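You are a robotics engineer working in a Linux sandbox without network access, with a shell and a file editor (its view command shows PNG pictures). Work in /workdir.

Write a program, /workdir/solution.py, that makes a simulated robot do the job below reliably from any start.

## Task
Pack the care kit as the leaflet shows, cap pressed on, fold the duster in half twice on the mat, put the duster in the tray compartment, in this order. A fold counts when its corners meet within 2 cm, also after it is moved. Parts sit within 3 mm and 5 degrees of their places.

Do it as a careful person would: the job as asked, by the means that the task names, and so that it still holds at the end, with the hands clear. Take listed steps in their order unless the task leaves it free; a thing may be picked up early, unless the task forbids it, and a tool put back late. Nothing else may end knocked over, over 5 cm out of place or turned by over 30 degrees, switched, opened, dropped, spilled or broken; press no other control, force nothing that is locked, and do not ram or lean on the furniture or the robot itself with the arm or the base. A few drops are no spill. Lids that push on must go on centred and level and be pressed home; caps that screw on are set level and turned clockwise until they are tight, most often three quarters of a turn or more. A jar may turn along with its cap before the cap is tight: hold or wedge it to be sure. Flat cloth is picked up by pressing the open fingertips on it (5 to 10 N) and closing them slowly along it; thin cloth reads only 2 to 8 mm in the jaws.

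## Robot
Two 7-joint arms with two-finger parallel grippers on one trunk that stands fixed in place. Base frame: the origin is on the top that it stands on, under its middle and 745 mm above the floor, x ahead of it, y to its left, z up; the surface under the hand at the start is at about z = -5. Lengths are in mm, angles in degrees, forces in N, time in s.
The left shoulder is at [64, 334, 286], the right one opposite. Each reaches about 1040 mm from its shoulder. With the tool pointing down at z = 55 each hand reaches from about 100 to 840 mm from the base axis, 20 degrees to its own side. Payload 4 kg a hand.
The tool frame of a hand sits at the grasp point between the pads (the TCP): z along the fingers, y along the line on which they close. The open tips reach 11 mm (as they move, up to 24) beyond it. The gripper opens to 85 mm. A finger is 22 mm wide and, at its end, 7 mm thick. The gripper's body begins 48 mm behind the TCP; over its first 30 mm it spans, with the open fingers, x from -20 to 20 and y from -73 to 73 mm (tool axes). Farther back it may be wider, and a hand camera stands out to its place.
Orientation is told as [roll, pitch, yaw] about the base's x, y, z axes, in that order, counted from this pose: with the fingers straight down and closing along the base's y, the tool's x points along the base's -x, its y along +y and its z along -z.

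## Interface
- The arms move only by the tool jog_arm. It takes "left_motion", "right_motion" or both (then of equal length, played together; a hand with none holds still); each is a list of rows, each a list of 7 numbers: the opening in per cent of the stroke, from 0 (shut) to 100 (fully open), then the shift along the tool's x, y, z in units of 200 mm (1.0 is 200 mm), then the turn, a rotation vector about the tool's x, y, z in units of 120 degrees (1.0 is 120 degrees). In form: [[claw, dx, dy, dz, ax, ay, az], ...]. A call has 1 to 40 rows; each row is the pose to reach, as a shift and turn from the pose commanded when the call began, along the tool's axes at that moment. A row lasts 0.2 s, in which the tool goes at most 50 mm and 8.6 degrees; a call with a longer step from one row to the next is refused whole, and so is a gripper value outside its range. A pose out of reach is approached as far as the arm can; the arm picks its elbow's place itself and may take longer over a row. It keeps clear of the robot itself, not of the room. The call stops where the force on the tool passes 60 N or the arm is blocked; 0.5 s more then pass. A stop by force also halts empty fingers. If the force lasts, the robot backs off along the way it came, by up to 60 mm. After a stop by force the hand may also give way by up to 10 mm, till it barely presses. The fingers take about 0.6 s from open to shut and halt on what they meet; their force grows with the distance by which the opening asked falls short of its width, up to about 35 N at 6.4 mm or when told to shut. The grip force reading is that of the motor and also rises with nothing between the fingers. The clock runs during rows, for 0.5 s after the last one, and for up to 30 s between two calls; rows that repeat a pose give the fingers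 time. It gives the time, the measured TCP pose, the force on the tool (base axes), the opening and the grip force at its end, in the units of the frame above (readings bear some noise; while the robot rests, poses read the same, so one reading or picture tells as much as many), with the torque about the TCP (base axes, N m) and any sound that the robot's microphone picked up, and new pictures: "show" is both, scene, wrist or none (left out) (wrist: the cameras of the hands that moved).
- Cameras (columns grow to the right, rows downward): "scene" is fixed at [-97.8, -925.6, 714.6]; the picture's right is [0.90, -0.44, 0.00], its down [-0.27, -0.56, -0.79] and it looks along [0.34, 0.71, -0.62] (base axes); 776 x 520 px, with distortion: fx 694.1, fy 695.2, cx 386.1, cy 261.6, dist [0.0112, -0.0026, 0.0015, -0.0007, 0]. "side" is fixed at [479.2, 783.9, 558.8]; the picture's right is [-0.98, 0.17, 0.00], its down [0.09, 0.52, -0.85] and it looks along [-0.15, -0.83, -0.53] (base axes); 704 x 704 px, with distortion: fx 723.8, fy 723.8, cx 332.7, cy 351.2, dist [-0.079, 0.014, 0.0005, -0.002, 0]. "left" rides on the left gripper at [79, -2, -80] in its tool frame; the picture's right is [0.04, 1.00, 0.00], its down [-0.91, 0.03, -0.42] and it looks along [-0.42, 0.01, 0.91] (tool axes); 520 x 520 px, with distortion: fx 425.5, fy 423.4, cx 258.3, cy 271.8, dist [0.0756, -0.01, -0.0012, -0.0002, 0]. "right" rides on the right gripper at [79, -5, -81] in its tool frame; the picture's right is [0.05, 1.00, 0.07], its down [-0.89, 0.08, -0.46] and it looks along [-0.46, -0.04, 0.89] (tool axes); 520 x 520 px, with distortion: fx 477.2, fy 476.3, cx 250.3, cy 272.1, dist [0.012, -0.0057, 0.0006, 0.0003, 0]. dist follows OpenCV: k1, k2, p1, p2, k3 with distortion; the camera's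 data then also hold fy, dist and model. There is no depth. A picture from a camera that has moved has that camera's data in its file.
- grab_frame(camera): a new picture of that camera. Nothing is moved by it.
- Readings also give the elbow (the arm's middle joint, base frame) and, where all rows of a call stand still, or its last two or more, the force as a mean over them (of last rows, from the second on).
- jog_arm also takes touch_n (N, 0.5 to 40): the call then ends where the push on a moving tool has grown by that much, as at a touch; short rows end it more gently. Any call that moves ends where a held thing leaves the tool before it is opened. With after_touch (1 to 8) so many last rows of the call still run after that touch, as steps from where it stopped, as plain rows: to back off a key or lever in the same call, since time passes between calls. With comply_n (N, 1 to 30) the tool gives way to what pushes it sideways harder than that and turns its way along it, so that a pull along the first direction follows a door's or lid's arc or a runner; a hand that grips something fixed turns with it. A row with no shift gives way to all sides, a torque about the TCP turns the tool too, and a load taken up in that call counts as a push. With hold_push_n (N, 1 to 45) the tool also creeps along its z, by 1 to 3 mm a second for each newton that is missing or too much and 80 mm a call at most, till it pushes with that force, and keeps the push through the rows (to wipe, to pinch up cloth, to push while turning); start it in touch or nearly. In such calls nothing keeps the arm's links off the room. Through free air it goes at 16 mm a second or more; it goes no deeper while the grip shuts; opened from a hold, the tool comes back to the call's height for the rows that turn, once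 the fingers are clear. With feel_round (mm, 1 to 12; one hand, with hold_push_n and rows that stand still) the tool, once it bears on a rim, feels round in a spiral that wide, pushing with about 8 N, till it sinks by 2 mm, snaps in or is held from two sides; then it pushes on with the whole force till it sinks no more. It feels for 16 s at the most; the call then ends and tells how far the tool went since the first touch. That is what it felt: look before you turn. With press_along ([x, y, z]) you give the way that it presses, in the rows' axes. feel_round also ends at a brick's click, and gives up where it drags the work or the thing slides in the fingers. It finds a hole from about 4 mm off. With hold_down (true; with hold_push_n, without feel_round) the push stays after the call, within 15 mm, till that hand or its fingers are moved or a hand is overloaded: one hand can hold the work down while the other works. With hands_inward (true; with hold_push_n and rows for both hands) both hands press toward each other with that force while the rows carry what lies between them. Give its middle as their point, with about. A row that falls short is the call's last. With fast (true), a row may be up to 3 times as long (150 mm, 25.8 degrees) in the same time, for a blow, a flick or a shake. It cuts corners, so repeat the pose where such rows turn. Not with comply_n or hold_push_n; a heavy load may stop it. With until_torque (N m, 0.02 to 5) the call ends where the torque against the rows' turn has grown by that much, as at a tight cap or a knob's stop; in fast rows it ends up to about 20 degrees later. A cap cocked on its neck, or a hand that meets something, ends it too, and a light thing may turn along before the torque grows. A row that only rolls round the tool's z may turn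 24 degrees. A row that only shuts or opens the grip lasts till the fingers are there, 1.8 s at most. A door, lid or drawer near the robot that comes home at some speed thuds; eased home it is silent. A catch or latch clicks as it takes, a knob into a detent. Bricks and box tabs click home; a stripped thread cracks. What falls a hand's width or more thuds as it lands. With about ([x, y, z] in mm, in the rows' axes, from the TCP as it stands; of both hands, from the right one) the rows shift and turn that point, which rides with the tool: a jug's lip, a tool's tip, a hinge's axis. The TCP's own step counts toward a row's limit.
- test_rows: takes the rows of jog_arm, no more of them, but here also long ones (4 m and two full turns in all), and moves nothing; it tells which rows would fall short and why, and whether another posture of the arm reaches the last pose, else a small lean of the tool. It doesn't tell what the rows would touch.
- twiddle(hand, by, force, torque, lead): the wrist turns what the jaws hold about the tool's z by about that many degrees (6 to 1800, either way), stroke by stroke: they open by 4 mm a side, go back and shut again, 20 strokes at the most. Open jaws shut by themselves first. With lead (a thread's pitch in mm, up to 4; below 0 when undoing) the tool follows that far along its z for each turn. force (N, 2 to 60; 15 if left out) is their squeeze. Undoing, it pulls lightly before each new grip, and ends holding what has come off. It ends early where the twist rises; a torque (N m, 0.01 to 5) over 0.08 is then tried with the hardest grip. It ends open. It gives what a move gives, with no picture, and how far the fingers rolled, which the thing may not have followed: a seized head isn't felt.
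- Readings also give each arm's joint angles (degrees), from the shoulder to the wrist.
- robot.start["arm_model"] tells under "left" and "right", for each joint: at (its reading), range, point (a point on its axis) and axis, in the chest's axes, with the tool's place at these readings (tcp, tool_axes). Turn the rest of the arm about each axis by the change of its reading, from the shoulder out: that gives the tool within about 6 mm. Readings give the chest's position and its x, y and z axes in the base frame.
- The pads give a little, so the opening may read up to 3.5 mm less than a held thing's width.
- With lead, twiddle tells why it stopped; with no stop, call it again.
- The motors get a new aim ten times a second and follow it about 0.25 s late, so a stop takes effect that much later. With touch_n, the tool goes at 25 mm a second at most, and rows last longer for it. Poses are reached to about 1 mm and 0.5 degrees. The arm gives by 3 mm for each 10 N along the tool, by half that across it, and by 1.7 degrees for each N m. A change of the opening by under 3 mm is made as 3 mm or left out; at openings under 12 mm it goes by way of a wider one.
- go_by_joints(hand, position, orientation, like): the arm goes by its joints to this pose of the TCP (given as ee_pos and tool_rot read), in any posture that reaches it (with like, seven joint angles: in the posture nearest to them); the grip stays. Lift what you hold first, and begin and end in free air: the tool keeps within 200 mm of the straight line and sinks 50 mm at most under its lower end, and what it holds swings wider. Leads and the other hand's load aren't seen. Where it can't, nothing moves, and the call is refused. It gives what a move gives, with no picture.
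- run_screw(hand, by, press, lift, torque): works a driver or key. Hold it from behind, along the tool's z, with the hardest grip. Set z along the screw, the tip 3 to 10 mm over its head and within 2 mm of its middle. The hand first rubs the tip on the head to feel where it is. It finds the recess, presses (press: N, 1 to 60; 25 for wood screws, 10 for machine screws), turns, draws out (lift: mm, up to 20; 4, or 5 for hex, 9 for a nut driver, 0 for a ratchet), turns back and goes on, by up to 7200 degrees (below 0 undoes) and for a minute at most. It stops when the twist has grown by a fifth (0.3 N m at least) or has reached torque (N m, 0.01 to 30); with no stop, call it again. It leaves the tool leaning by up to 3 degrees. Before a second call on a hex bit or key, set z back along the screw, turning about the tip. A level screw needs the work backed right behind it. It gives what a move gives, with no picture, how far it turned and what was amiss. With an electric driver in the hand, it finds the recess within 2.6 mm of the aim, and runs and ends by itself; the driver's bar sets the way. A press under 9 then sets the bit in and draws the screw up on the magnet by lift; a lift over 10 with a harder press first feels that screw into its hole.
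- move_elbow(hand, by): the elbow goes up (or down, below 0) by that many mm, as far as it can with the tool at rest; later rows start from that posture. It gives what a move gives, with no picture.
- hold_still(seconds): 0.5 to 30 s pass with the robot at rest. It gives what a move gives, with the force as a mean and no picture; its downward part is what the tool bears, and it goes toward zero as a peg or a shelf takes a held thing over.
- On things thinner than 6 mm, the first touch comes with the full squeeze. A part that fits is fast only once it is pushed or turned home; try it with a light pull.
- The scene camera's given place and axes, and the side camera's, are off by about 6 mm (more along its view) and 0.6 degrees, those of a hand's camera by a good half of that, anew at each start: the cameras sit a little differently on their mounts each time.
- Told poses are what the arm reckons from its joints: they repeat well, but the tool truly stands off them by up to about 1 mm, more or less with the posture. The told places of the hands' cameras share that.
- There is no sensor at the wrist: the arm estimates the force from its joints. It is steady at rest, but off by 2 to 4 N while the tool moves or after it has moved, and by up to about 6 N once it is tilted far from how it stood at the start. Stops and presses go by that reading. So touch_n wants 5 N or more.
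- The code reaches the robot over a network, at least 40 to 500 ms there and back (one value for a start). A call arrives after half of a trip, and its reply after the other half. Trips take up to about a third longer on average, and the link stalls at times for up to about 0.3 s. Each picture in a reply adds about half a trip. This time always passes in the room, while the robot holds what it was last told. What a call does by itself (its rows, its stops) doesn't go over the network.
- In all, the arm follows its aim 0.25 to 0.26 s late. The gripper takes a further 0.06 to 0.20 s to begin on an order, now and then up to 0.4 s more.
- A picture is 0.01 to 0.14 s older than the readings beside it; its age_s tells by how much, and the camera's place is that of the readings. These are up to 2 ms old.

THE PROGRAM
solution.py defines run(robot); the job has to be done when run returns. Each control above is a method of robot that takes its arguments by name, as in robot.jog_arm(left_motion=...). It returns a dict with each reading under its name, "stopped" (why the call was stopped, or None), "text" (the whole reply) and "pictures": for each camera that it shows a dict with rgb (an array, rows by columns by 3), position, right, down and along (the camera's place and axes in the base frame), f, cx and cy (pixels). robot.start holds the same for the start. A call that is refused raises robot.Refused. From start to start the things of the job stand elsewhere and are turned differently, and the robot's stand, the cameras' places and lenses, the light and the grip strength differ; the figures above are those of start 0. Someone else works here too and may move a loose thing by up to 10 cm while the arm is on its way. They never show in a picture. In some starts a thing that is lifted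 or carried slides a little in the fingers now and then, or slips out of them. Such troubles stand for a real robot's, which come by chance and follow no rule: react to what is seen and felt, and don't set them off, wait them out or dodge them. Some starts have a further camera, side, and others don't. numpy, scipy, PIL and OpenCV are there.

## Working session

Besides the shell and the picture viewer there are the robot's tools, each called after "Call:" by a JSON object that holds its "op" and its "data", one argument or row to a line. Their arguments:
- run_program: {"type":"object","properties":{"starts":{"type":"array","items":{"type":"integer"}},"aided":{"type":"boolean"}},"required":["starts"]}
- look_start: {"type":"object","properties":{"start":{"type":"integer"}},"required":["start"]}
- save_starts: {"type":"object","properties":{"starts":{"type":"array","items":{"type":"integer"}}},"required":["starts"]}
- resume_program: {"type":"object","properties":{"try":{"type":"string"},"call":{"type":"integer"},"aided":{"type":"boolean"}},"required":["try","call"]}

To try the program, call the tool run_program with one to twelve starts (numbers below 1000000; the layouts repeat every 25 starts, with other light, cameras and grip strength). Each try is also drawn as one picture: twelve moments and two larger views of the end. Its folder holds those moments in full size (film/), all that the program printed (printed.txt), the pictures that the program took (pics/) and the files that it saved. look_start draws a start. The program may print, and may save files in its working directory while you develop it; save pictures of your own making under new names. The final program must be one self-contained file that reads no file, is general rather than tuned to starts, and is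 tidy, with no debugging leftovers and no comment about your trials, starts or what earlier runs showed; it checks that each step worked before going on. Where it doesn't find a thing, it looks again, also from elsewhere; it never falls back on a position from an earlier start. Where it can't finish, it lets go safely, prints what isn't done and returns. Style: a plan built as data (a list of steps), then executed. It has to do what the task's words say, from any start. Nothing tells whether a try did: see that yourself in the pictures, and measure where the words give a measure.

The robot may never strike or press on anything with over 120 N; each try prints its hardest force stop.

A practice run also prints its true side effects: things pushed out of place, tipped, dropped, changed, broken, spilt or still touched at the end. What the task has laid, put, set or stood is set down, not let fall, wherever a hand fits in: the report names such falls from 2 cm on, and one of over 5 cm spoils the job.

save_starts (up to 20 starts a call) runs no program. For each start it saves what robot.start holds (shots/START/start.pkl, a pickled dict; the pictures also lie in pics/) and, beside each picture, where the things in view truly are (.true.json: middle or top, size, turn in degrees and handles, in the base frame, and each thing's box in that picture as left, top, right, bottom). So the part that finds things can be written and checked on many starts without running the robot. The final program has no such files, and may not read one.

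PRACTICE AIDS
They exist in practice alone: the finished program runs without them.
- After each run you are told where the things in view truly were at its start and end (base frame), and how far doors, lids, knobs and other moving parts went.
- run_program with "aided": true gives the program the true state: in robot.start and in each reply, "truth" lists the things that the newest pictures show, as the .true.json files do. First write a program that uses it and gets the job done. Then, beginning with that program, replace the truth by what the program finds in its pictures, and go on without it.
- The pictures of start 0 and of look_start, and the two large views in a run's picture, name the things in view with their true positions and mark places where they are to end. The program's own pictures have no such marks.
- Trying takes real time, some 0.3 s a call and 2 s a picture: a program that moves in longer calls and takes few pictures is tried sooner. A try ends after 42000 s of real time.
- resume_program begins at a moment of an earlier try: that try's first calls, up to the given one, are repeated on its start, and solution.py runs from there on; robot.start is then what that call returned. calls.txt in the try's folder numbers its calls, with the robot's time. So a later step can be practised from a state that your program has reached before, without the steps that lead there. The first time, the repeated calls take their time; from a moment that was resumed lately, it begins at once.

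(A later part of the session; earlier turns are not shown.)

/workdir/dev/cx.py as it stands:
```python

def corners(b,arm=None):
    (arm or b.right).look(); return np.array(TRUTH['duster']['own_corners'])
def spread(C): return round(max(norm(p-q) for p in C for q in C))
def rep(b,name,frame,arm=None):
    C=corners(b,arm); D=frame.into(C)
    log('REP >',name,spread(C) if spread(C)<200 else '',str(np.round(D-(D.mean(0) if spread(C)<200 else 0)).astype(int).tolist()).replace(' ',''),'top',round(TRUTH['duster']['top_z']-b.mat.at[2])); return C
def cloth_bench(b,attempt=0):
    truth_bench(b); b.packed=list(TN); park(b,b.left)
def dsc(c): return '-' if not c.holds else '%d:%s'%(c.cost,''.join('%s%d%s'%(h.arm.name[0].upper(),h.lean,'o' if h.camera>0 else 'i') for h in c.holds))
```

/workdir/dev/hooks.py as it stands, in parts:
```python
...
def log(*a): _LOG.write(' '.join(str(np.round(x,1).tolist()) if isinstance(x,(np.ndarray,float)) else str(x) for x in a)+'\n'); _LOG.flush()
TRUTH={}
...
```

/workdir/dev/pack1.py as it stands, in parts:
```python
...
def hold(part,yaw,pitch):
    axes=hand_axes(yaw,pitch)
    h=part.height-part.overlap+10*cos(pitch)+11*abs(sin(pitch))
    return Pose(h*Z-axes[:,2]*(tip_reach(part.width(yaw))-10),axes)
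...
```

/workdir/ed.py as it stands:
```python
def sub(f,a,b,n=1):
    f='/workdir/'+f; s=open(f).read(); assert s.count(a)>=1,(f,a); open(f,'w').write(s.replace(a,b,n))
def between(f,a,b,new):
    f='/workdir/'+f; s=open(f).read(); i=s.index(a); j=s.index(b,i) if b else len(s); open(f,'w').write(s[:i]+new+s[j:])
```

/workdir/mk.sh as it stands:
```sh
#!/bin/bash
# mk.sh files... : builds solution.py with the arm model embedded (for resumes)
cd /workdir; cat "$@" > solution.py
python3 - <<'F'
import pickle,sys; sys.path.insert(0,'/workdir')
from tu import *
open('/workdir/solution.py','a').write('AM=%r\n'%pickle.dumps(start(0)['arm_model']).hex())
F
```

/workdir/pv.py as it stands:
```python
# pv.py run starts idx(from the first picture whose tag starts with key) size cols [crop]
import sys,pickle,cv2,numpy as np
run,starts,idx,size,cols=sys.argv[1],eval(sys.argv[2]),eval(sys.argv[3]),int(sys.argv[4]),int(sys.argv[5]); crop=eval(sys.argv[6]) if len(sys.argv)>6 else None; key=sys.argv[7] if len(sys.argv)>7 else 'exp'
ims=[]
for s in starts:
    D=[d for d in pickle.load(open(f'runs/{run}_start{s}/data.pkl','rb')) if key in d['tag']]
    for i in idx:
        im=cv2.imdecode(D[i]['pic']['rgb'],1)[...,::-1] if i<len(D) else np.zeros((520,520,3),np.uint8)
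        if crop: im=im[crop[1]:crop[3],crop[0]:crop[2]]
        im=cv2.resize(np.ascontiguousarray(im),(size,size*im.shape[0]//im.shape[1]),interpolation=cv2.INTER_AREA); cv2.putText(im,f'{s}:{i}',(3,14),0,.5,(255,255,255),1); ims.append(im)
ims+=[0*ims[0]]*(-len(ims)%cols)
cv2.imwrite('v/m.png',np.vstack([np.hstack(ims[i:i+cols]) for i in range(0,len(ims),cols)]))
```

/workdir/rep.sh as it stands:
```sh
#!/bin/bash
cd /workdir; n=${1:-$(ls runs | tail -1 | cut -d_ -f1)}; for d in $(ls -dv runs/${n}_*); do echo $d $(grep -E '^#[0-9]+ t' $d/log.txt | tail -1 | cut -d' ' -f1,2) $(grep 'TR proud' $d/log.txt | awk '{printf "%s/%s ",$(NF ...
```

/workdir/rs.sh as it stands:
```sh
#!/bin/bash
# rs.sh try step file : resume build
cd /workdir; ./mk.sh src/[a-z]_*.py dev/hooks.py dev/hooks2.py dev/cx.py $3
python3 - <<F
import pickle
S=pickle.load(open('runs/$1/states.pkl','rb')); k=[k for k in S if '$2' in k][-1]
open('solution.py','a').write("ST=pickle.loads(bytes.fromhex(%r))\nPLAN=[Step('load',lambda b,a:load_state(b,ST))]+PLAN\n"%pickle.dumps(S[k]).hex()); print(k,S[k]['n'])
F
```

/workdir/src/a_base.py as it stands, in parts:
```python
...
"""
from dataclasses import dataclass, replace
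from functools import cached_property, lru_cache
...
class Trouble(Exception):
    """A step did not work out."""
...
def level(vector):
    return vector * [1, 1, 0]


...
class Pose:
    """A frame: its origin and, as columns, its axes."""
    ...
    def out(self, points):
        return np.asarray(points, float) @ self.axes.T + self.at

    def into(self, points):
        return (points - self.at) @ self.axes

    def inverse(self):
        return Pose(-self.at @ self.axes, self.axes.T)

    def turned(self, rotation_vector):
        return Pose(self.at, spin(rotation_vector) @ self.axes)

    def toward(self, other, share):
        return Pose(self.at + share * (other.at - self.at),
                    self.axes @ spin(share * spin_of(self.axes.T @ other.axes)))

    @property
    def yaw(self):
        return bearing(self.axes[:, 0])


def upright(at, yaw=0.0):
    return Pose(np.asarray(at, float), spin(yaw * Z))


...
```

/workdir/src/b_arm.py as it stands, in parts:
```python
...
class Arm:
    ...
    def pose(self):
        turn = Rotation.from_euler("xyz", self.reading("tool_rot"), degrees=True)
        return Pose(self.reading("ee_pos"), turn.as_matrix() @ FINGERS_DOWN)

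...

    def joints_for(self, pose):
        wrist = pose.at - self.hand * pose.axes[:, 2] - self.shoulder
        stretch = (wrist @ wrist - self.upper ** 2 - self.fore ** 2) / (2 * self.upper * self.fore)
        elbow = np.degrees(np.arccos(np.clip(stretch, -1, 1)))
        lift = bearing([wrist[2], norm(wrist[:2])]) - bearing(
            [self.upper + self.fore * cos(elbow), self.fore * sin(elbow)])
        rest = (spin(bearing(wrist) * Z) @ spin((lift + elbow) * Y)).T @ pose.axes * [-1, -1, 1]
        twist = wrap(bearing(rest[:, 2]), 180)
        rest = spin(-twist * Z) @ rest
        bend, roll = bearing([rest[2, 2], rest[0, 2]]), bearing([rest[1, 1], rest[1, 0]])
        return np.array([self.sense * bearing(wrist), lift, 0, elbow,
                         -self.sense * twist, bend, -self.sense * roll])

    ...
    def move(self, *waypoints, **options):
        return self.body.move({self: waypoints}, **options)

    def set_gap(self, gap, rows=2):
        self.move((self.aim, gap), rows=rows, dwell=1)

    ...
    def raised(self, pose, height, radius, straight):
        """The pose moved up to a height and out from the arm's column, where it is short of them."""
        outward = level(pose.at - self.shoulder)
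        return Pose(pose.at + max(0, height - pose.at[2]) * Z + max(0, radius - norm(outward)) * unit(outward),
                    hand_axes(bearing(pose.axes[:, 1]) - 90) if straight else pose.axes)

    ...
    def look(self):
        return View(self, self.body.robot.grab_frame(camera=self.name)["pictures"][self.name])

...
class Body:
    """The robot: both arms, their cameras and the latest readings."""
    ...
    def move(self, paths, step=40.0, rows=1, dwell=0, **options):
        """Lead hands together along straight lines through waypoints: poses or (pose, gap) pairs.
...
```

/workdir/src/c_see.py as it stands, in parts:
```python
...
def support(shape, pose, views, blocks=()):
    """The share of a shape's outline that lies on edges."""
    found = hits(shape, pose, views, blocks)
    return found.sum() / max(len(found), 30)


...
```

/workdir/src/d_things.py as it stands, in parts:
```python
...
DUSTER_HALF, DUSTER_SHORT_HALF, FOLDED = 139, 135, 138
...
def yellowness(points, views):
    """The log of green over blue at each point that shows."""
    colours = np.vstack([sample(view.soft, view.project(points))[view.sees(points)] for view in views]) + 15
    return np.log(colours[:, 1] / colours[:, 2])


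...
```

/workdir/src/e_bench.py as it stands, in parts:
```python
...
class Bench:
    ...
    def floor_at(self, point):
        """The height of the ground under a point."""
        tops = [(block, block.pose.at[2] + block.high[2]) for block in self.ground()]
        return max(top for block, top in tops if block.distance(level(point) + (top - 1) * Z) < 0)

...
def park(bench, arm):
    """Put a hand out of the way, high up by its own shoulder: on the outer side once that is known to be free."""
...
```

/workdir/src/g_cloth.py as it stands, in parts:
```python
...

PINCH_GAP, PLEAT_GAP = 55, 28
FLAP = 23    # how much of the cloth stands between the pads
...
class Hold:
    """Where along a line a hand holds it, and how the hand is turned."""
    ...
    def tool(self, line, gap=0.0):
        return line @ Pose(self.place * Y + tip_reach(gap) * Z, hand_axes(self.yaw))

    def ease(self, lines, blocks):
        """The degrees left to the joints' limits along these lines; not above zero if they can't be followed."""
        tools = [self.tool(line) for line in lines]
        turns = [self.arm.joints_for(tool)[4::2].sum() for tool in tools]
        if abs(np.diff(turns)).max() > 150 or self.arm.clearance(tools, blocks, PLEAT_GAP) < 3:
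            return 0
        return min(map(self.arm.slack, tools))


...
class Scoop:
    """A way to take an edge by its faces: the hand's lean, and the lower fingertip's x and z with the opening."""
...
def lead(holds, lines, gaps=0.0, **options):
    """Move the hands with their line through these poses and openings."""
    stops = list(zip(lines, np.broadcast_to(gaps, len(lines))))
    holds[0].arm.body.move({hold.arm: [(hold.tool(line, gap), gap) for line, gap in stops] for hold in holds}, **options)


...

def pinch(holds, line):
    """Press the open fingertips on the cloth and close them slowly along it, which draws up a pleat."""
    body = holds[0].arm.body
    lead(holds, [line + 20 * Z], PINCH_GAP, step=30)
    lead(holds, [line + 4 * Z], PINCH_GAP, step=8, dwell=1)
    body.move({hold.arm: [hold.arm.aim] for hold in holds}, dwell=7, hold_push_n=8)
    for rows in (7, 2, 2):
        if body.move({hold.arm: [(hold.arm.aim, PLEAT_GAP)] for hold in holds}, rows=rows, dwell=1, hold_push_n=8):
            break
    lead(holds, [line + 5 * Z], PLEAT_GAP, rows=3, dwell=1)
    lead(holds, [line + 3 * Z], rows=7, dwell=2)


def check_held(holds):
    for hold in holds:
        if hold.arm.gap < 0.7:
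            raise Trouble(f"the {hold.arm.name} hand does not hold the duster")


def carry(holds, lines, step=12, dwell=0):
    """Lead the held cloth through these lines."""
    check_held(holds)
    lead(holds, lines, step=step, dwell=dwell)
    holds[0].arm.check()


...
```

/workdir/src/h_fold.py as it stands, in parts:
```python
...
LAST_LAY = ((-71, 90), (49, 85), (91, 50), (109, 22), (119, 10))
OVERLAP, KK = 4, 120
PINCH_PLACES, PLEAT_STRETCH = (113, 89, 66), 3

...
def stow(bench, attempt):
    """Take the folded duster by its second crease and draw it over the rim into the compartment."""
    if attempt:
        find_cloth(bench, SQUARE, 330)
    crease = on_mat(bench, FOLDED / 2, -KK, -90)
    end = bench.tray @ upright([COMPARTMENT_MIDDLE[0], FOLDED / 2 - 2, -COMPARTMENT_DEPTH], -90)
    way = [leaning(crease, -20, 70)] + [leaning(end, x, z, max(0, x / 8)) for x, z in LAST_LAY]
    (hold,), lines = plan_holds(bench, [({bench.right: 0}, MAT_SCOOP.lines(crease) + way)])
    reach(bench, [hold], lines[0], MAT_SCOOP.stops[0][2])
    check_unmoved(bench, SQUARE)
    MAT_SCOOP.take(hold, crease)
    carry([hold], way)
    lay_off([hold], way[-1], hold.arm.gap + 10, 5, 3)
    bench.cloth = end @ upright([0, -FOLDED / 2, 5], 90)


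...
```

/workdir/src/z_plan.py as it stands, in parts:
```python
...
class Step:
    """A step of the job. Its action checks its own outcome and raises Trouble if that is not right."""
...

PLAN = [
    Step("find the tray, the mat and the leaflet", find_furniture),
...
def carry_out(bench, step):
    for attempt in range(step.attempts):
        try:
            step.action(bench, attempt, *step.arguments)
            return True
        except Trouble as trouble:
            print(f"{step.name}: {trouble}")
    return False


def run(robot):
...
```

Call:
{"op": "run_program", "data": {
  "starts": [0,3,18,6,12,5,8,21],
  "aided": true
}}

```text
start 0: the program ran to its end; ended at 215 s after 94 calls; force stops 0; side effects: none; picture: runs/052_start0/film.png
truly, at the start (base frame, mm): small wax tin middle [188.0, -312.0, 9.0], turned 12.0 degrees; cork block middle [263.0, -353.0, 12.0], turned -151.0 degrees; oil bottle middle [489.0, -401.0, 37.0], turned 14.0 degrees; wax brush middle [296.0, -426.0, 44.0], turned -85.0 degrees; beech wax stick middle [396.0, -418.0, 29.0], turned -85.0 degrees; walnut wax stick middle [446.0, -413.0, 29.0], turned -85.0 degrees; white wax stick middle [346.0, -422.0, 29.0], turned -85.0 degrees; bottle cap middle [341.0, -558.0, 4.0], turned 50.0 degrees; duster middle [384.0, 146.0, 0.0], its own corners [[222.0, 251.0, -1.0], [274.0, -15.0, -1.0], [547.0, 39.0, -1.0], [495.0, 305.0, -1.0]], 99% lying open; mat top [373.0, 133.0, -2.0], turned -85.0 degrees; tray compartment top [469.0, -162.0, 1.0], turned -82.0 degrees; wooden tray middle [400.0, -171.0, 10.0], turned -82.0 degrees; leaflet middle [680.0, -34.0, 128.0], turned -85.0 degrees
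truly, at the end (base frame, mm): small wax tin middle [188.0, -312.0, 9.0], turned 12.0 degrees; cork block middle [263.0, -353.0, 12.0], turned -151.0 degrees; oil bottle middle [489.0, -401.0, 37.0], turned 14.0 degrees; wax brush middle [296.0, -426.0, 44.0], turned -85.0 degrees; beech wax stick middle [396.0, -418.0, 29.0], turned -85.0 degrees; walnut wax stick middle [446.0, -413.0, 29.0], turned -85.0 degrees; white wax stick middle [346.0, -422.0, 29.0], turned -85.0 degrees; bottle cap middle [341.0, -558.0, 4.0], turned 50.0 degrees; duster middle [469.0, -167.0, 4.0], its own corners [[395.0, -111.0, 3.0], [396.0, -110.0, 4.0], [398.0, -113.0, 5.0], [396.0, -114.0, 2.0]], 26% lying open; mat top [373.0, 133.0, -2.0], turned -85.0 degrees; tray compartment top [469.0, -162.0, 1.0], turned -82.0 degrees; wooden tray middle [400.0, -171.0, 10.0], turned -82.0 degrees; leaflet middle [680.0, -34.0, 128.0], turned -85.0 degrees

start 3: the program ran to its end; ended at 261 s after 94 calls; force stops 0; side effects: none; picture: runs/052_start3/film.png
truly, at the start (base frame, mm): small wax tin middle [231.0, -447.0, 11.0], turned 121.0 degrees; cork block middle [536.0, -396.0, 14.0], turned 16.0 degrees; oil bottle middle [305.0, -275.0, 39.0], turned -171.0 degrees; wax brush middle [423.0, -360.0, 46.0], turned -83.0 degrees; beech wax stick middle [274.0, -377.0, 31.0], turned -83.0 degrees; walnut wax stick middle [373.0, -366.0, 31.0], turned -83.0 degrees; white wax stick middle [323.0, -371.0, 31.0], turned -83.0 degrees; bottle cap middle [156.0, -240.0, 6.0], turned 165.0 degrees; duster middle [333.0, 204.0, 1.0], its own corners [[160.0, 289.0, 1.0], [243.0, 32.0, 1.0], [507.0, 117.0, 1.0], [424.0, 375.0, 1.0]], 99% lying open;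 mat top [334.0, 184.0, 0.0], turned -83.0 degrees; tray compartment top [448.0, -114.0, 3.0], turned -80.0 degrees; leaflet middle [649.0, 14.0, 130.0], turned -83.0 degrees; wooden tray middle [379.0, -126.0, 12.0], turned -80.0 degrees
truly, at the end (base frame, mm): small wax tin middle [231.0, -447.0, 11.0], turned 121.0 degrees; cork block middle [536.0, -396.0, 14.0], turned 16.0 degrees; oil bottle middle [305.0, -275.0, 39.0], turned -171.0 degrees; wax brush middle [423.0, -360.0, 46.0], turned -83.0 degrees; beech wax stick middle [274.0, -377.0, 31.0], turned -83.0 degrees; walnut wax stick middle [373.0, -366.0, 31.0], turned -83.0 degrees; white wax stick middle [323.0, -371.0, 31.0], turned -83.0 degrees; bottle cap middle [156.0, -240.0, 6.0], turned 165.0 degrees; duster middle [445.0, -117.0, 6.0], its own corners [[369.0, -64.0, 5.0], [370.0, -63.0, 5.0], [369.0, -68.0, 6.0], [369.0, -66.0, 4.0]], 26% lying open; mat top [334.0, 184.0, 0.0], turned -83.0 degrees; tray compartment top [448.0, -114.0, 3.0], turned -80.0 degrees; wooden tray middle [379.0, -126.0, 12.0], turned -80.0 degrees; leaflet middle [649.0, 14.0, 130.0], turned -83.0 degrees

start 18: the program ran to its end; ended at 104 s after 35 calls; force stops 0; side effects: ck duster is still touched; picture: runs/052_start18/film.png
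truly, at the start (base frame, mm): small wax tin middle [519.0, -257.0, 7.0], turned -101.0 degrees; cork block middle [213.0, -293.0, 10.0], turned 66.0 degrees; oil bottle middle [359.0, -273.0, 35.0], turned 131.0 degrees; wax brush middle [185.0, -344.0, 42.0], turned -88.0 degrees; beech wax stick middle [335.0, -340.0, 27.0], turned -88.0 degrees; walnut wax stick middle [235.0, -343.0, 27.0], turned -88.0 degrees; white wax stick middle [285.0, -341.0, 27.0], turned -88.0 degrees; bottle cap middle [392.0, -395.0, 2.0], turned 71.0 degrees; duster middle [309.0, 195.0, -3.0], its own corners [[151.0, 307.0, -3.0], [192.0, 40.0, -3.0], [466.0, 82.0, -3.0], [425.0, 350.0, -3.0]], 99% lying open; mat top [294.0, 209.0, -4.0], turned -88.0 degrees; tray compartment top [376.0, -118.0, -1.0], turned -95.0 degrees; leaflet middle [594.0, 13.0, 126.0], turned -88.0 degrees; wooden tray middle [306.0, -113.0, 8.0], turned -95.0 degrees
truly, at the end (base frame, mm): small wax tin middle [519.0, -257.0, 7.0], turned -101.0 degrees; cork block middle [213.0, -293.0, 10.0], turned 66.0 degrees; oil bottle middle [359.0, -273.0, 35.0], turned 131.0 degrees; wax brush middle [185.0, -344.0, 42.0], turned -88.0 degrees; beech wax stick middle [335.0, -340.0, 27.0], turned -88.0 degrees; walnut wax stick middle [235.0, -343.0, 27.0], turned -88.0 degrees; white wax stick middle [285.0, -341.0, 27.0], turned -88.0 degrees; bottle cap middle [392.0, -395.0, 2.0], turned 71.0 degrees; duster middle [310.0, 194.0, -2.0], its own corners [[154.0, 308.0, -3.0], [215.0, 36.0, -3.0], [449.0, 71.0, -3.0], [423.0, 348.0, -3.0]], 93% lying open; mat top [294.0, 209.0, -4.0], turned -88.0 degrees; tray compartment top [376.0, -118.0, -1.0], turned -95.0 degrees; wooden tray middle [306.0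, -113.0, 8.0], turned -95.0 degrees; leaflet middle [594.0, 13.0, 126.0], turned -88.0 degrees

start 6: the program ran to its end; ended at 229 s after 94 calls; force stops 0; side effects: none; picture: runs/052_start6/film.png
truly, at the start (base frame, mm): small wax tin middle [123.0, -623.0, 7.0], turned -41.0 degrees; cork block middle [447.0, -633.0, 10.0], turned -60.0 degrees; oil bottle middle [256.0, -679.0, 35.0], turned -60.0 degrees; wax brush middle [383.0, -582.0, 42.0], turned -92.0 degrees; beech wax stick middle [233.0, -578.0, 27.0], turned -92.0 degrees; walnut wax stick middle [333.0, -581.0, 27.0], turned -92.0 degrees; white wax stick middle [283.0, -579.0, 27.0], turned -92.0 degrees; bottle cap middle [562.0, -585.0, 2.0], turned 167.0 degrees; duster middle [356.0, -42.0, -2.0], its own corners [[204.0, 78.0, -3.0], [231.0, -191.0, -3.0], [507.0, -164.0, -3.0], [481.0, 106.0, -3.0]], 99% lying open; mat top [375.0, -32.0, -4.0], turned -92.0 degrees; tray compartment top [432.0, -381.0, -1.0], turned -93.0 degrees; leaflet middle [662.0, -246.0, 126.0], turned -92.0 degrees; wooden tray middle [362.0, -378.0, 8.0], turned -93.0 degrees
truly, at the end (base frame, mm): small wax tin middle [123.0, -623.0, 7.0], turned -41.0 degrees; cork block middle [447.0, -633.0, 10.0], turned -60.0 degrees; oil bottle middle [256.0, -679.0, 35.0], turned -60.0 degrees; wax brush middle [383.0, -582.0, 42.0], turned -92.0 degrees; beech wax stick middle [233.0, -578.0, 27.0], turned -92.0 degrees; walnut wax stick middle [333.0, -581.0, 27.0], turned -92.0 degrees; white wax stick middle [283.0, -579.0, 27.0], turned -92.0 degrees; bottle cap middle [562.0, -585.0, 2.0], turned 167.0 degrees; duster middle [429.0, -384.0, 2.0], its own corners [[367.0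, -311.0, 1.0], [371.0, -314.0, 2.0], [369.0, -320.0, 2.0], [366.0, -314.0, 0.0]], 27% lying open; mat top [375.0, -32.0, -4.0], turned -92.0 degrees; tray compartment top [432.0, -381.0, -1.0], turned -93.0 degrees; wooden tray middle [362.0, -378.0, 8.0], turned -93.0 degrees; leaflet middle [662.0, -246.0, 126.0], turned -92.0 degrees

start 12: the program ran to its end; ended at 223 s after 96 calls; force stops 0; side effects: none; picture: runs/052_start12/film.png
truly, at the start (base frame, mm): small wax tin middle [677.0, -493.0, 12.0], turned -166.0 degrees; cork block middle [428.0, -532.0, 15.0], turned -44.0 degrees; oil bottle middle [730.0, -245.0, 40.0], turned -137.0 degrees; wax brush middle [602.0, -433.0, 47.0], turned -43.0 degrees; beech wax stick middle [670.0, -360.0, 32.0], turned -43.0 degrees; walnut wax stick middle [636.0, -396.0, 32.0], turned -43.0 degrees; white wax stick middle [568.0, -470.0, 32.0], turned -43.0 degrees; bottle cap middle [778.0, -207.0, 7.0], turned -150.0 degrees; duster middle [266.0, -37.0, 2.0], its own corners [[75.0, -70.0, 2.0], [293.0, -229.0, 2.0], [458.0, -6.0, 2.0], [239.0, 155.0, 2.0]], 99% lying open; mat top [248.0, -6.0, 1.0], turned -43.0 degrees; tray compartment top [532.0, -177.0, 4.0], turned -41.0 degrees; leaflet middle [598.0, 72.0, 131.0], turned -43.0 degrees; wooden tray middle [485.0, -230.0, 13.0], turned -41.0 degrees
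truly, at the end (base frame, mm): small wax tin middle [677.0, -493.0, 12.0], turned -166.0 degrees; cork block middle [428.0, -532.0, 15.0], turned -44.0 degrees; oil bottle middle [730.0, -245.0, 40.0], turned -137.0 degrees; wax brush middle [602.0, -433.0, 47.0], turned -43.0 degrees; beech wax stick middle [670.0, -360.0, 32.0], turned -43.0 degrees; walnut wax stick middle [636.0, -396.0, 32.0], turned -43.0 degrees; white wax stick middle [568.0, -470.0, 32.0], turned -43.0 degrees; bottle cap middle [778.0, -207.0, 7.0], turned -150.0 degrees; duster middle [535.0, -184.0, 6.0], its own corners [[439.0, -183.0, 5.0], [446.0, -185.0, 6.0], [447.0, -187.0, 7.0], [440.0, -185.0, 5.0]], 27% lying open; mat top [248.0, -6.0, 1.0], turned -43.0 degrees; tray compartment top [532.0, -177.0, 4.0], turned -41.0 degrees; wooden tray middle [485.0, -230.0, 13.0], turned -41.0 degrees; leaflet middle [598.0, 72.0, 131.0], turned -43.0 degrees

start 5: the program ran to its end; ended at 229 s after 94 calls; force stops 0; side effects: none; picture: runs/052_start5/film.png
truly, at the start (base frame, mm): small wax tin middle [502.0, -208.0, 12.0], turned 178.0 degrees; cork block middle [349.0, -372.0, 15.0], turned -129.0 degrees; oil bottle middle [574.0, -225.0, 40.0], turned 164.0 degrees; wax brush middle [331.0, -317.0, 47.0], turned -84.0 degrees; beech wax stick middle [381.0, -312.0, 32.0], turned -84.0 degrees; walnut wax stick middle [282.0, -322.0, 32.0], turned -84.0 degrees; white wax stick middle [431.0, -306.0, 32.0], turned -84.0 degrees; bottle cap middle [258.0, -371.0, 6.0], turned 93.0 degrees; duster middle [331.0, 259.0, 2.0], its own corners [[161.0, 352.0, 1.0], [233.0, 91.0, 1.0], [501.0, 165.0, 1.0], [429.0, 427.0, 1.0]], 99% lying open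; mat top [346.0, 238.0, 1.0], turned -84.0 degrees; tray compartment top [446.0, -64.0, 4.0], turned -81.0 degrees; leaflet middle [660.0, 66.0, 131.0], turned -84.0 degrees; wooden tray middle [377.0, -75.0, 13.0], turned -81.0 degrees
truly, at the end (base frame, mm): small wax tin middle [502.0, -208.0, 12.0], turned 178.0 degrees; cork block middle [349.0, -372.0, 15.0], turned -129.0 degrees; oil bottle middle [574.0, -225.0, 40.0], turned 164.0 degrees; wax brush middle [331.0, -317.0, 47.0], turned -84.0 degrees; beech wax stick middle [381.0, -312.0, 32.0], turned -84.0 degrees; walnut wax stick middle [282.0, -322.0, 32.0], turned -84.0 degrees; white wax stick middle [431.0, -306.0, 32.0], turned -84.0 degrees; bottle cap middle [258.0, -371.0, 6.0], turned 93.0 degrees; duster middle [444.0, -66.0, 7.0], its own corners [[368.0, -13.0, 5.0], [368.0, -12.0, 7.0], [368.0, -16.0, 7.0], [369.0, -16.0, 4.0]], 26% lying open; mat top [346.0, 238.0, 1.0], turned -84.0 degrees; tray compartment top [446.0, -64.0, 4.0], turned -81.0 degrees; wooden tray middle [377.0, -75.0, 13.0], turned -81.0 degrees; leaflet middle [660.0, 66.0, 131.0], turned -84.0 degrees

start 8: the program ran to its end; ended at 256 s after 94 calls; force stops 0; side effects: none; picture: runs/052_start8/film.png
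truly, at the start (base frame, mm): small wax tin middle [415.0, -442.0, 8.0], turned 125.0 degrees; cork block middle [124.0, -414.0, 11.0], turned -153.0 degrees; oil bottle middle [373.0, -249.0, 36.0], turned -129.0 degrees; wax brush middle [315.0, -349.0, 43.0], turned -86.0 degrees; beech wax stick middle [364.0, -346.0, 28.0], turned -86.0 degrees; walnut wax stick middle [265.0, -352.0, 28.0], turned -86.0 degrees; white wax stick middle [414.0, -342.0, 28.0], turned -86.0 degrees; bottle cap middle [658.0, -276.0, 3.0], turned -31.0 degrees; duster middle [357.0, 227.0, -2.0], its own corners [[186.0, 318.0, -2.0], [261.0, 58.0, -2.0], [528.0, 135.0, -2.0], [453.0, 395.0, -2.0]], 99% lying open; mat top [352.0, 205.0, -3.0], turned -86.0 degrees; tray compartment top [445.0, -99.0, 0.0], turned -85.0 degrees; wooden tray middle [375.0, -105.0, 9.0], turned -85.0 degrees; leaflet middle [659.0, 20.0, 127.0], turned -86.0 degrees
truly, at the end (base frame, mm): small wax tin middle [415.0, -442.0, 8.0], turned 125.0 degrees; cork block middle [124.0, -414.0, 11.0], turned -153.0 degrees; oil bottle middle [373.0, -249.0, 36.0], turned -129.0 degrees; wax brush middle [315.0, -349.0, 43.0], turned -86.0 degrees; beech wax stick middle [364.0, -346.0, 28.0], turned -86.0 degrees; walnut wax stick middle [265.0, -352.0, 28.0], turned -86.0 degrees; white wax stick middle [414.0, -342.0, 28.0], turned -86.0 degrees; bottle cap middle [658.0, -276.0, 3.0], turned -31.0 degrees; duster middle [446.0, -102.0, 3.0], its own corners [[378.0, -39.0, 2.0], [378.0, -36.0, 2.0], [378.0, -41.0, 3.0], [377.0, -44.0, 1.0]], 26% lying open; mat top [352.0, 205.0, -3.0], turned -86.0 degrees; tray compartment top [445.0, -99.0, 0.0], turned -85.0 degrees; wooden tray middle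 [375.0, -105.0, 9.0], turned -85.0 degrees; leaflet middle [659.0, 20.0, 127.0], turned -86.0 degrees

start 21: the program ran to its end; ended at 258 s after 96 calls; force stops 0; side effects: none; picture: runs/052_start21/film.png
truly, at the start (base frame, mm): small wax tin middle [402.0, -576.0, 9.0], turned -110.0 degrees; cork block middle [722.0, -370.0, 12.0], turned -97.0 degrees; oil bottle middle [710.0, -221.0, 37.0], turned -122.0 degrees; wax brush middle [594.0, -456.0, 44.0], turned -45.0 degrees; beech wax stick middle [664.0, -385.0, 29.0], turned -45.0 degrees; walnut wax stick middle [629.0, -420.0, 29.0], turned -45.0 degrees; white wax stick middle [559.0, -492.0, 29.0], turned -45.0 degrees; bottle cap middle [683.0, -489.0, 3.0], turned -124.0 degrees; duster middle [285.0, -27.0, -1.0], its own corners [[93.0, -50.0, -2.0], [303.0, -220.0, -2.0], [478.0, -5.0, -2.0], [267.0, 166.0, -2.0]], 100% lying open; mat top [254.0, -17.0, -2.0], turned -45.0 degrees; tray compartment top [520.0, -190.0, 1.0], turned -45.0 degrees; leaflet middle [599.0, 54.0, 128.0], turned -44.0 degrees; wooden tray middle [470.0, -239.0, 10.0], turned -45.0 degrees
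truly, at the end (base frame, mm): small wax tin middle [402.0, -576.0, 9.0], turned -110.0 degrees; cork block middle [722.0, -370.0, 12.0], turned -97.0 degrees; oil bottle middle [710.0, -221.0, 37.0], turned -122.0 degrees; wax brush middle [594.0, -456.0, 44.0], turned -45.0 degrees; beech wax stick middle [664.0, -385.0, 29.0], turned -45.0 degrees; walnut wax stick middle [629.0, -420.0, 29.0], turned -45.0 degrees; white wax stick middle [559.0, -492.0, 29.0], turned -45.0 degrees; bottle cap middle [683.0, -489.0, 3.0], turned -124.0 degrees; duster middle [520.0, -194.0, 4.0], its own corners [[428.0, -194.0, 2.0], [427.0, -190.0, 3.0], [430.0, -191.0, 4.0], [430.0, -196.0, 1.0]], 27% lying open; mat top [254.0, -17.0, -2.0], turned -45.0 degrees; tray compartment top [520.0, -190.0, 1.0], turned -45.0 degrees; wooden tray middle [470.0, -239.0, 10.0], turned -45.0 degrees; leaflet middle [599.0, 54.0, 128.0], turned -44.0 degrees
```

```bash
cd /workdir && ./rep.sh
```

```text
runs/052_start0 #93 t214.6
> tray [0.6, 0.1, 0.4]
> V ('KK', 114)
> uster  [[-141,135],[-141,-136],[138,-135],[137,136]] d [14,12] s0.63 c1.00 f0.00
> pinch um0.68/63 (-113, 2.0) (113, 2.0)
>  once  [[-2,-1],[-1,-267],[6,-270],[-1,-3]] d [0,-3] s0.70 c1.00 f0.00
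> scoop um0.78/104 2.0
> twice 11 [[-2,-9],[0,0],[4,-3],[-1,-11]] d [0,9] s0.85 c1.00 f0.00
> scoop um0.82/66 3.6
> twice 4 [[-2,-1],[-1,0],[1,-3],[-1,-4]] d [4,-5] s0.69 c1.00 f0.02
runs/052_start3 #93 t260.4
> tray [-0.5, 1.0, -0.2]
> V
> uster  [[-140,135],[-140,-135],[137,-136],[138,135]] d [3,20] s0.62 c1.00 f0.00
> pinch um0.69/75 (-113, 2.0) (113, 2.0)
>  once  [[0,0],[1,-269],[2,-270],[0,-2]] d [-1,-3] s0.68 c1.00 f0.00
> scoop um0.80/104 2.3
> twice 5 [[-1,-4],[2,-1],[2,-2],[-1,-6]] d [1,3] s0.61 c1.00 f0.00
> scoop um0.78/66 3.6
> twice 5 [[0,1],[1,1],[-1,-3],[0,-1]] d [0,-6] s0.68 c1.00 f0.00
runs/052_start5 #93 t228.5
> tray [0.4, 1.1, -0.5]
> V
> uster  [[-140,135],[-141,-136],[137,-138],[139,134]] d [-12,24] s0.62 c1.00 f0.00
> pinch um0.70/56 (-113, 1.9) (113, 1.9)
>  once  [[0,-2],[0,-270],[1,-271],[-1,-3]] d [1,-3] s0.67 c1.00 f0.00
> scoop um0.78/104 1.9
> twice 15 [[0,-14],[3,-1],[2,-5],[0,-15]] d [0,13] s0.76 c1.00 f0.00
> scoop um0.77/66 3.6
> twice 5 [[0,-2],[0,-1],[0,-5],[1,-5]] d [0,-4] s0.61 c1.00 f0.00
runs/052_start6 #93 t228.8
> tray [1.1, -1.2, -0.5]
> V
> uster  [[-143,135],[-142,-136],[136,-135],[136,136]] d [-16,-11] s0.63 c1.00 f0.00
> pinch um0.73/57 (-113, 2.0) (113, 2.0)
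>  once  [[-3,0],[0,-268],[2,-270],[-1,-3]] d [2,-2] s0.72 c1.00 f0.00
> scoop um0.77/104 2.4
> twice 4 [[-3,1],[-1,0],[-1,0],[-2,-2]] d [0,0] s0.56 c1.00 f0.00
> scoop um0.78/66 13.3
> twice 9 [[-2,2],[3,-1],[1,-7],[-2,-1]] d [1,-1] s0.63 c1.00 f0.00
runs/052_start8 #93 t255.4
> tray [-0.4, -0.1, 0.1]
> V ('KK', 114)
> uster  [[-140,135],[-140,-136],[138,-136],[138,135]] d [7,22] s0.61 c1.00 f0.00
> pinch um0.66/65 (-113, 2.0) (113, 2.0)
>  once  [[0,1],[1,-267],[5,-270],[0,-1]] d [0,-3] s0.65 c1.00 f0.00
> scoop um0.75/104 2.4
> twice 7 [[0,-4],[2,1],[3,-1],[-1,-6]] d [1,5] s0.66 c1.00 f0.00
> scoop um0.74/66 5.3
> twice 8 [[1,-1],[1,2],[0,-3],[-1,-6]] d [7,0] s0.66 c1.00 f0.00
runs/052_start12 #95 t222.8
> tray [-0.5, -0.1, -0.9]
> V ('KK', 114)
> uster  [[-141,136],[-140,-134],[137,-135],[138,137]] d [-9,-36] s0.60 c1.00 f0.00
> pinch um0.74/67 (-113, 2.0) (113, 2.0)
>  once  [[-1,0],[-1,-268],[3,-270],[-1,-1]] d [-1,-1] s0.72 c1.00 f0.00
> scoop um0.82/104 2.0
> twice 4 [[-1,0],[0,0],[2,-1],[-1,-1]] d [1,0] s0.67 c1.00 f0.00
> scoop um0.77/66 13.7
> twice 9 [[0,1],[3,-5],[2,-7],[-1,-1]] d [4,-2] s0.59 c1.00 f0.00
runs/052_start18 #35 t104.2
> tray [-0.9, -1.0, 0.2]
> V ('KK', 114)
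> uster  [[-140,135],[-140,-135],[138,-135],[138,136]] d [15,-15] s0.66 c1.00 f0.00
> pinch um0.72/64 (-113, 2.0) (89, 0.0)
!! fold the duster in half: the left hand does not hold the duster
!! Not done: fold the duster in half; check the first fold; fold the duster in half again; check the second fold; put the duster in the compartment; check the duster 
runs/052_start21 #95 t258.0
> tray [-0.0, 1.6, -0.7]
> V
> uster  [[-140,135],[-140,-136],[137,-136],[137,135]] d [16,-29] s0.59 c1.00 f0.00
> pinch um0.73/63 (-113, 1.9) (113, 1.9)
>  once  [[-1,-1],[2,-270],[5,-273],[-2,-3]] d [0,-2] s0.70 c1.00 f0.00
> scoop um0.76/104 1.9
> twice 13 [[-1,-8],[2,-1],[5,0],[-2,-11]] d [1,7] s0.65 c1.00 f0.00
> scoop um0.65/66 2.9
> twice 7 [[-1,-4],[1,-1],[2,-4],[-1,-7]] d [2,-2] s0.70 c1.00 f0.00
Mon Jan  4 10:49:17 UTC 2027
```

```bash
cd /workdir && grep ' l ' runs/052_start18/log.txt | tail -9 | cut -c1-300; grep ' r ' runs/052_start18/log.txt | tail -5 | cut -c1-130; grep ' l ' runs/052_start3/log.txt | grep -A2 hold_push | cut -c1-200
```

```text
#26 t69.2 jog l  [111.1, 471.0, 450.5] [0.0, 0.0, -110.0] F [0.2, -1.5, -1.3] gap 55.1 0.0 q [-67, -22, 2, 96, 1, 105, -1] 
#27 t74.3 go_ l  [296.1, 282.4, 95.9] [-0.1, -0.1, 98.6] F [1.8, -0.9, 0.1] gap 55.1 0.0 q [9, 15, -3, 140, 2, 24, 68] 
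#28 t75.3 jog l  [295.9, 283.0, 71.2] [-0.1, 0.0, 98.7] F [-1.2, 0.4, 0.2] gap 55.1 0.0 q [9, 20, -2, 142, 3, 17, 67] 
#30 t76.5 jog l  [296.4, 283.1, 35.7] [-0.1, 0.0, 98.7] F [1.0, -0.5, -0.6] gap 55.1 0.1 q [10, 28, -1, 144, 4, 8, 66] 
#31 t77.7 jog l  [296.2, 282.7, 20.4] [-0.2, 0.0, 98.7] F [0.0, -0.9, -0.5] gap 55.1 0.1 q [11, 32, 0, 145, 4, 3, 66] 
#32 t79.9 jog l {'hold_push_n': 8} [295.8, 282.6, 16.9] [-0.1, 0.0, 98.7] F [0.7, -0.5, 8.4] gap 56.0 1.6 q [11, 33, 0, 145, 4, 2, 66] 
#33 t83.9 jog l {'hold_push_n': 8} [295.4, 282.6, 20.8] [0.0, 0.0, 98.6] F [-0.2, -0.7, 5.7] gap 27.3 2.7 q [10, 32, -1, 145, 4, 4, 66] 
#34 t85.8 jog l  [296.6, 283.3, 22.2] [0.0, 0.0, 98.6] F [0.3, -1.1, -0.8] gap 26.4 0.0 q [10, 31, -1, 145, 4, 4, 66] ['stopped in row 4 (left hand): the held thing left the tool; the commanded pose is now the measured one']
#35 t104.2 jog l  [296.0, 283.5, 23.3] [0.0, 0.0, 98.6] F [0.0, -1.4, -1.0] gap 0.0 22.2 q [10, 31, -1, 145, 4, 4, 66] 
#31 t77.7 jog r  [326.4, 83.1, 20.0] [-0.1, 0.0, 98.8] F [-0.5, -1.6, 0.3] gap 55.1 0.1 q [58, 46, 1, 97, -1, 37, -137] 
#32 t79.9 jog r {'hold_push_n': 8} [326.5, 83.4, 17.0] [0.0, 0.0, 98.9] F [-0.9, -3.4, 6.6] gap 55.7 0.5 q [58, 46, 1, 97, -1, 37,
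#33 t83.9 jog r {'hold_push_n': 8} [326.6, 85.0, 21.2] [-0.1, -0.2, 98.6] F [-1.6, -0.4, 7.9] gap 24.9 0.0 q [58, 46, 1, 97, -2, 3
#34 t85.8 jog r  [326.5, 81.7, 21.0] [0.0, 0.0, 98.6] F [-1.4, -0.1, 0.7] gap 25.2 0.2 q [58, 46, 1, 97, -1, 37, -137] ['stopped i
#35 t104.2 jog r  [326.8, 83.5, 23.9] [0.0, 0.0, 98.6] F [-0.8, -0.7, -0.9] gap 2.0 28.1 q [58, 45, 1, 97, -2, 38, -137] 
#32 t85.5 jog l {'hold_push_n': 8} [300.0, 311.8, 21.0] [0.0, 0.0, 107.9] F [2.2, -1.3, 7.6] gap 55.1 0.1 q [4, 32, 0, 145, 2, 4, 66] 
#33 t89.3 jog l {'hold_push_n': 8} [298.8, 311.3, 24.7] [0.0, -0.1, 108.0] F [1.5, 0.7, 9.5] gap 28.4 2.6 q [4, 31, 0, 145, 2, 4, 66] 
#34 t91.4 jog l  [300.0, 311.5, 25.8] [-0.1, 0.0, 108.0] F [0.8, -0.9, -0.3] gap 27.7 0.0 q [4, 30, 0, 145, 2, 5, 66] ['stopped in row 4 (left hand): the held thing left the tool; the commanded pose i
#35 t123.0 jog l  [299.5, 311.4, 26.8] [0.0, 0.0, 108.0] F [0.0, -0.1, 0.1] gap 2.0 11.6 q [4, 30, 0, 145, 2, 5, 66] 
```

```bash
cd /workdir && cat > dev/r1.py <<'E'
def exp(b,a):
    H=[Hold(b.right,-113,90),Hold(b.left,89,90)]; l=b.right.pose@H[0].tool(upright(0*Z),55).inverse(); line=upright(level(l.at)+b.mat.at[2]*Z,l.yaw); body=b.body
    for k,(hs,g) in enumerate(((H,28),(H[1:],28),(H[1:],20),(H[1:],14))):
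        if k: lead(hs,[line+20*Z],55,rows=4); lead(hs,[line+4*Z],55,step=8,dwell=1)
        body.move({h.arm:[h.arm.aim] for h in hs},dwell=7,hold_push_n=8)
        for rows in (round((55-g)/4),2,2):
            if body.move({h.arm:[(h.arm.aim,g)] for h in hs},rows=rows,dwell=1,hold_push_n=8): break
        rep(b,'pressed',line,b.left); lead(hs,[line+5*Z],g,rows=3,dwell=1); b.left.look(); lead(hs,[line+3*Z],rows=7,dwell=2); rep(b,'gap%.1f'%b.left.gap,line,b.left)
PLAN=[Step('exp',exp,(),1)]
E
./rs.sh 052_start18 'in half' dev/r1.py
```

```text
fold the duster in half 15
```

Call:
{"op": "resume_program", "data": {
  "try": "052_start18",
  "call": 31,
  "aided": true
}}

```text
start 18: the program ran to its end; ended at 159 s after 36 calls; force stops 0; side effects: ck duster is still touched; picture: runs/053_start18/film.png
truly, at the start (base frame, mm): small wax tin middle [519.0, -257.0, 7.0], turned -101.0 degrees; cork block middle [213.0, -293.0, 10.0], turned 66.0 degrees; oil bottle middle [359.0, -273.0, 35.0], turned 131.0 degrees; wax brush middle [185.0, -344.0, 42.0], turned -88.0 degrees; beech wax stick middle [335.0, -340.0, 27.0], turned -88.0 degrees; walnut wax stick middle [235.0, -343.0, 27.0], turned -88.0 degrees; white wax stick middle [285.0, -341.0, 27.0], turned -88.0 degrees; bottle cap middle [392.0, -395.0, 2.0], turned 71.0 degrees; duster middle [309.0, 195.0, -3.0], its own corners [[151.0, 307.0, -3.0], [192.0, 40.0, -3.0], [466.0, 82.0, -3.0], [425.0, 350.0, -3.0]], 99% lying open; mat top [294.0, 209.0, -4.0], turned -88.0 degrees; tray compartment top [376.0, -118.0, -1.0], turned -95.0 degrees; leaflet middle [594.0, 13.0, 126.0], turned -88.0 degrees; wooden tray middle [306.0, -113.0, 8.0], turned -95.0 degrees
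truly, at the end (base frame, mm): small wax tin middle [519.0, -257.0, 7.0], turned -101.0 degrees; cork block middle [213.0, -293.0, 10.0], turned 66.0 degrees; oil bottle middle [359.0, -273.0, 35.0], turned 131.0 degrees; wax brush middle [185.0, -344.0, 42.0], turned -88.0 degrees; beech wax stick middle [335.0, -340.0, 27.0], turned -88.0 degrees; walnut wax stick middle [235.0, -343.0, 27.0], turned -88.0 degrees; white wax stick middle [285.0, -341.0, 27.0], turned -88.0 degrees; bottle cap middle [392.0, -395.0, 2.0], turned 71.0 degrees; duster middle [309.0, 201.0, 4.0], its own corners [[222.0, 324.0, -3.0], [208.0, 64.0, -3.0], [448.0, 95.0, -3.0], [347.0, 346.0, -3.0]], 66% lying open; mat top [294.0, 209.0, -4.0], turned -88.0 degrees; tray compartment top [376.0, -118.0, -1.0], turned -95.0 degrees; wooden tray middle [306.0, -113.0, 8.0], turned -95.0 degrees; leaflet middle [594.0, 13.0, 126.0], turned -88.0 degrees
```

```bash
cd /workdir && ./rep.sh; python3 pv.py 053 '(18,)' 'range(12)' 230 6
```

```text
runs/053_start18 #35 t158.9
> pressed  [[-134,137,1],[-124,-140,1],[129,-141,1],[132,137,1]] top 16
> gap2.0  [[-121,137,1],[-120,-139,1],[120,-141,1],[121,136,1]] top 22
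> pressed  [[-112,138,1],[-120,-137,1],[121,-140,1],[114,136,1]] top 32
> gap2.0  [[-100,142,1],[-122,-132,1],[122,-134,1],[100,139,1]] top 37
> pressed  [[-91,138,1],[-122,-125,1],[122,-130,1],[80,143,1]] top 38
> gap4.1  [[-81,145,1],[-121,-123,1],[123,-128,1],[78,146,1]] top 43
> pressed  [[-67,140,1],[-120,-114,1],[122,-123,1],[59,146,1]] top 41
> gap2.9  [[-66,141,1],[-120,-114,1],[122,-120,1],[60,144,1]] top 46
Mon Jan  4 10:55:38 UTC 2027
```

View /workdir/v/m.png

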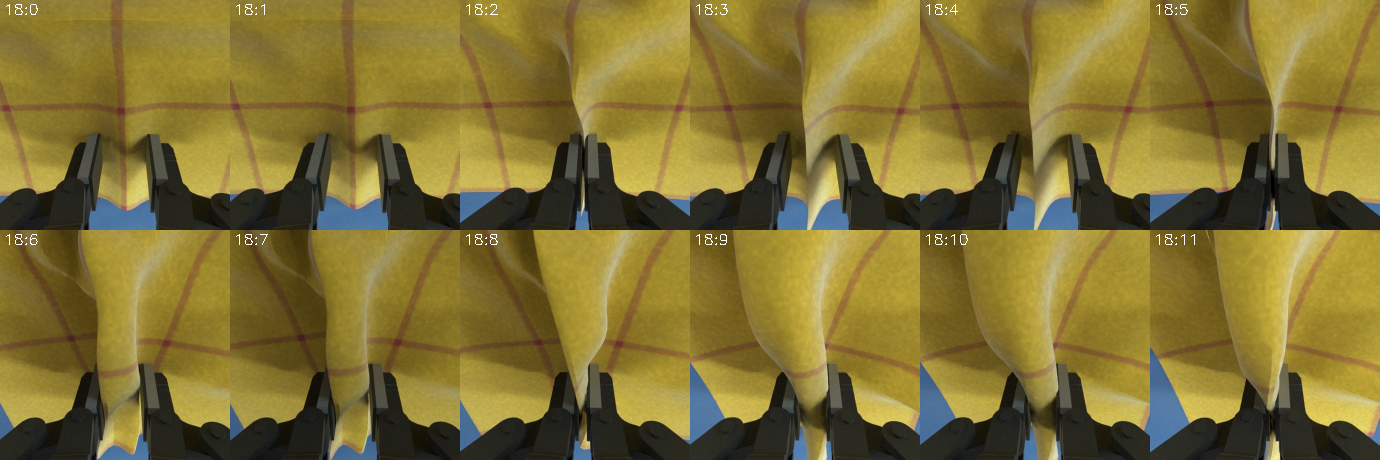

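```bash
cd /workdir && cat > t.py <<'E'
from ed import *
f='src/g_cloth.py'
sub(f,"PINCH_GAP, PLEAT_GAP = 55, 28","PINCH_GAP, PLEAT_GAPS, EMPTY_GAP = 55, (28, 22, 14), 0.7")
sub(f,"blocks, PLEAT_GAP)","blocks, PLEAT_GAPS[0])")
between(f,"def pinch(","def carry(",'''def pinch(holds, line):
    """Press the open fingertips on the cloth and close them slowly along it, which draws up a pleat.

    They shut on the pleat just above the mat. A hand that gets nothing presses again, and for longer.
    """
    body = holds[0].arm.body
    for gap in PLEAT_GAPS:
        lead(holds, [line + 20 * Z], PINCH_GAP, rows=3)
        lead(holds, [line + 4 * Z], PINCH_GAP, step=8, dwell=1)
        body.move({hold.arm: [hold.arm.aim] for hold in holds}, dwell=7, hold_push_n=8)
        for rows in (round((PINCH_GAP - gap) / 4), 2, 2):
            if body.move({hold.arm: [(hold.arm.aim, gap)] for hold in holds}, rows=rows, dwell=1, hold_push_n=8):
                break
        lead(holds, [line + 5 * Z], gap, rows=3, dwell=1)
        lead(holds, [line + 3 * Z], rows=7, dwell=2)
        holds = [hold for hold in holds if not hold.arm.holds_something]
        if not holds:
            return
    raise Trouble("the fingers did not pick up the duster")


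''')
sub(f,"PINCH_GAP, PLEAT_GAPS, EMPTY_GAP = 55, (28, 22, 14), 0.7","PINCH_GAP, PLEAT_GAPS = 55, (28, 22, 14)")
sub(f,"    check_held(holds)\n","""    if not all(hold.arm.holds_something for hold in holds):
        raise Trouble("the fingers do not hold the duster")
""")
f='src/b_arm.py'
sub(f,"    def joints_for(","""    @property
    def holds_something(self):
        return self.aim_gap == 0 and self.gap > 0.7

    def joints_for(""")
f='src/h_fold.py'
sub(f,"OVERLAP, KK = 4, 120\n",""); sub(f,"-KK, -90","FLAP - DUSTER_HALF, -90"); sub(f,"OVERLAP","2.5")
f='src/z_plan.py'
sub(f,"(), 2),\n","(), 2),\n    Step(\"take the hands clear\", stand_clear),\n")
sub(f,"PLAN = [",'''def let_go(bench):
    """Set down whatever the hands still hold, and take them up from the work."""
    arms = bench.left, bench.right
    laden = [arm for arm in arms if arm.holds_something]
    if laden:
        bench.body.move({arm: [Pose(level(arm.aim.at) + (bench.floor_at(arm.aim.at) + 35) * Z, arm.aim.axes)]
                         for arm in laden}, step=5, touch_n=7)
    for arm in laden:
        arm.load = np.empty((0, 3))
        arm.set_gap(arm.gap + 12, 3)
    bench.body.move({arm: [arm.raised(arm.aim, bench.table + 140, 0, False)] for arm in arms}, step=15)


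def stand_clear(bench, _attempt):
    for arm in (bench.left, bench.right):
        park(bench, arm)


PLAN = [''')
sub(f,"""{trouble}")\n""","""{trouble}")
            with suppress(Trouble):
                let_go(bench)
""")
sub('src/a_base.py',"from dataclasses","from contextlib import suppress\nfrom dataclasses")
E
python3 t.py
cat > dev/y.py <<'E'
I_=lambda a:str(np.round(a).astype(int).tolist()).replace(' ','')
_fc=find_cloth
def find_cloth(b,face,d):
    was=b.cloth; v=_fc(b,face,d); o=[]
    if TRUTH: C=np.array(TRUTH['duster']['own_corners']); o=[spread(C) if spread(C)<150 else '',I_(b.cloth.into(C)[:,:2])]
    log('REP >',face.name[-5:],*o,'d',I_(was.into(b.cloth.at)[:2]),'s%.2f y%.2f/%.2f'%(support(face,b.cloth,v),np.median(yellowness(b.cloth.out(face.spots),v)),np.quantile(yellowness(b.cloth.out(face.fringe),v),.85)),*NOTE); NOTE.clear(); return v
NOTE=[]
_pinch=pinch
def pinch(H,l): n=Body.n; _pinch(H,l); NOTE.extend(['pinch',Body.n-n]+[h.arm.gap for h in H])
_take=Scoop.take
def take(s,h,fr): _take(s,h,fr); h.arm.look(); NOTE.extend(['scoop',h.arm.gap])
Scoop.take=take
E
cat > mf.sh <<'E'
#!/bin/bash
cd /workdir; ./mk.sh src/[a-z]_*.py dev/hooks.py dev/hooks2.py dev/cx.py dev/y.py
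E
chmod +x mf.sh; ./mx.sh; python3 dry.py '(18,)' 2>/dev/null; ./mf.sh
```

```text
18 slack 0.0 [] 
```

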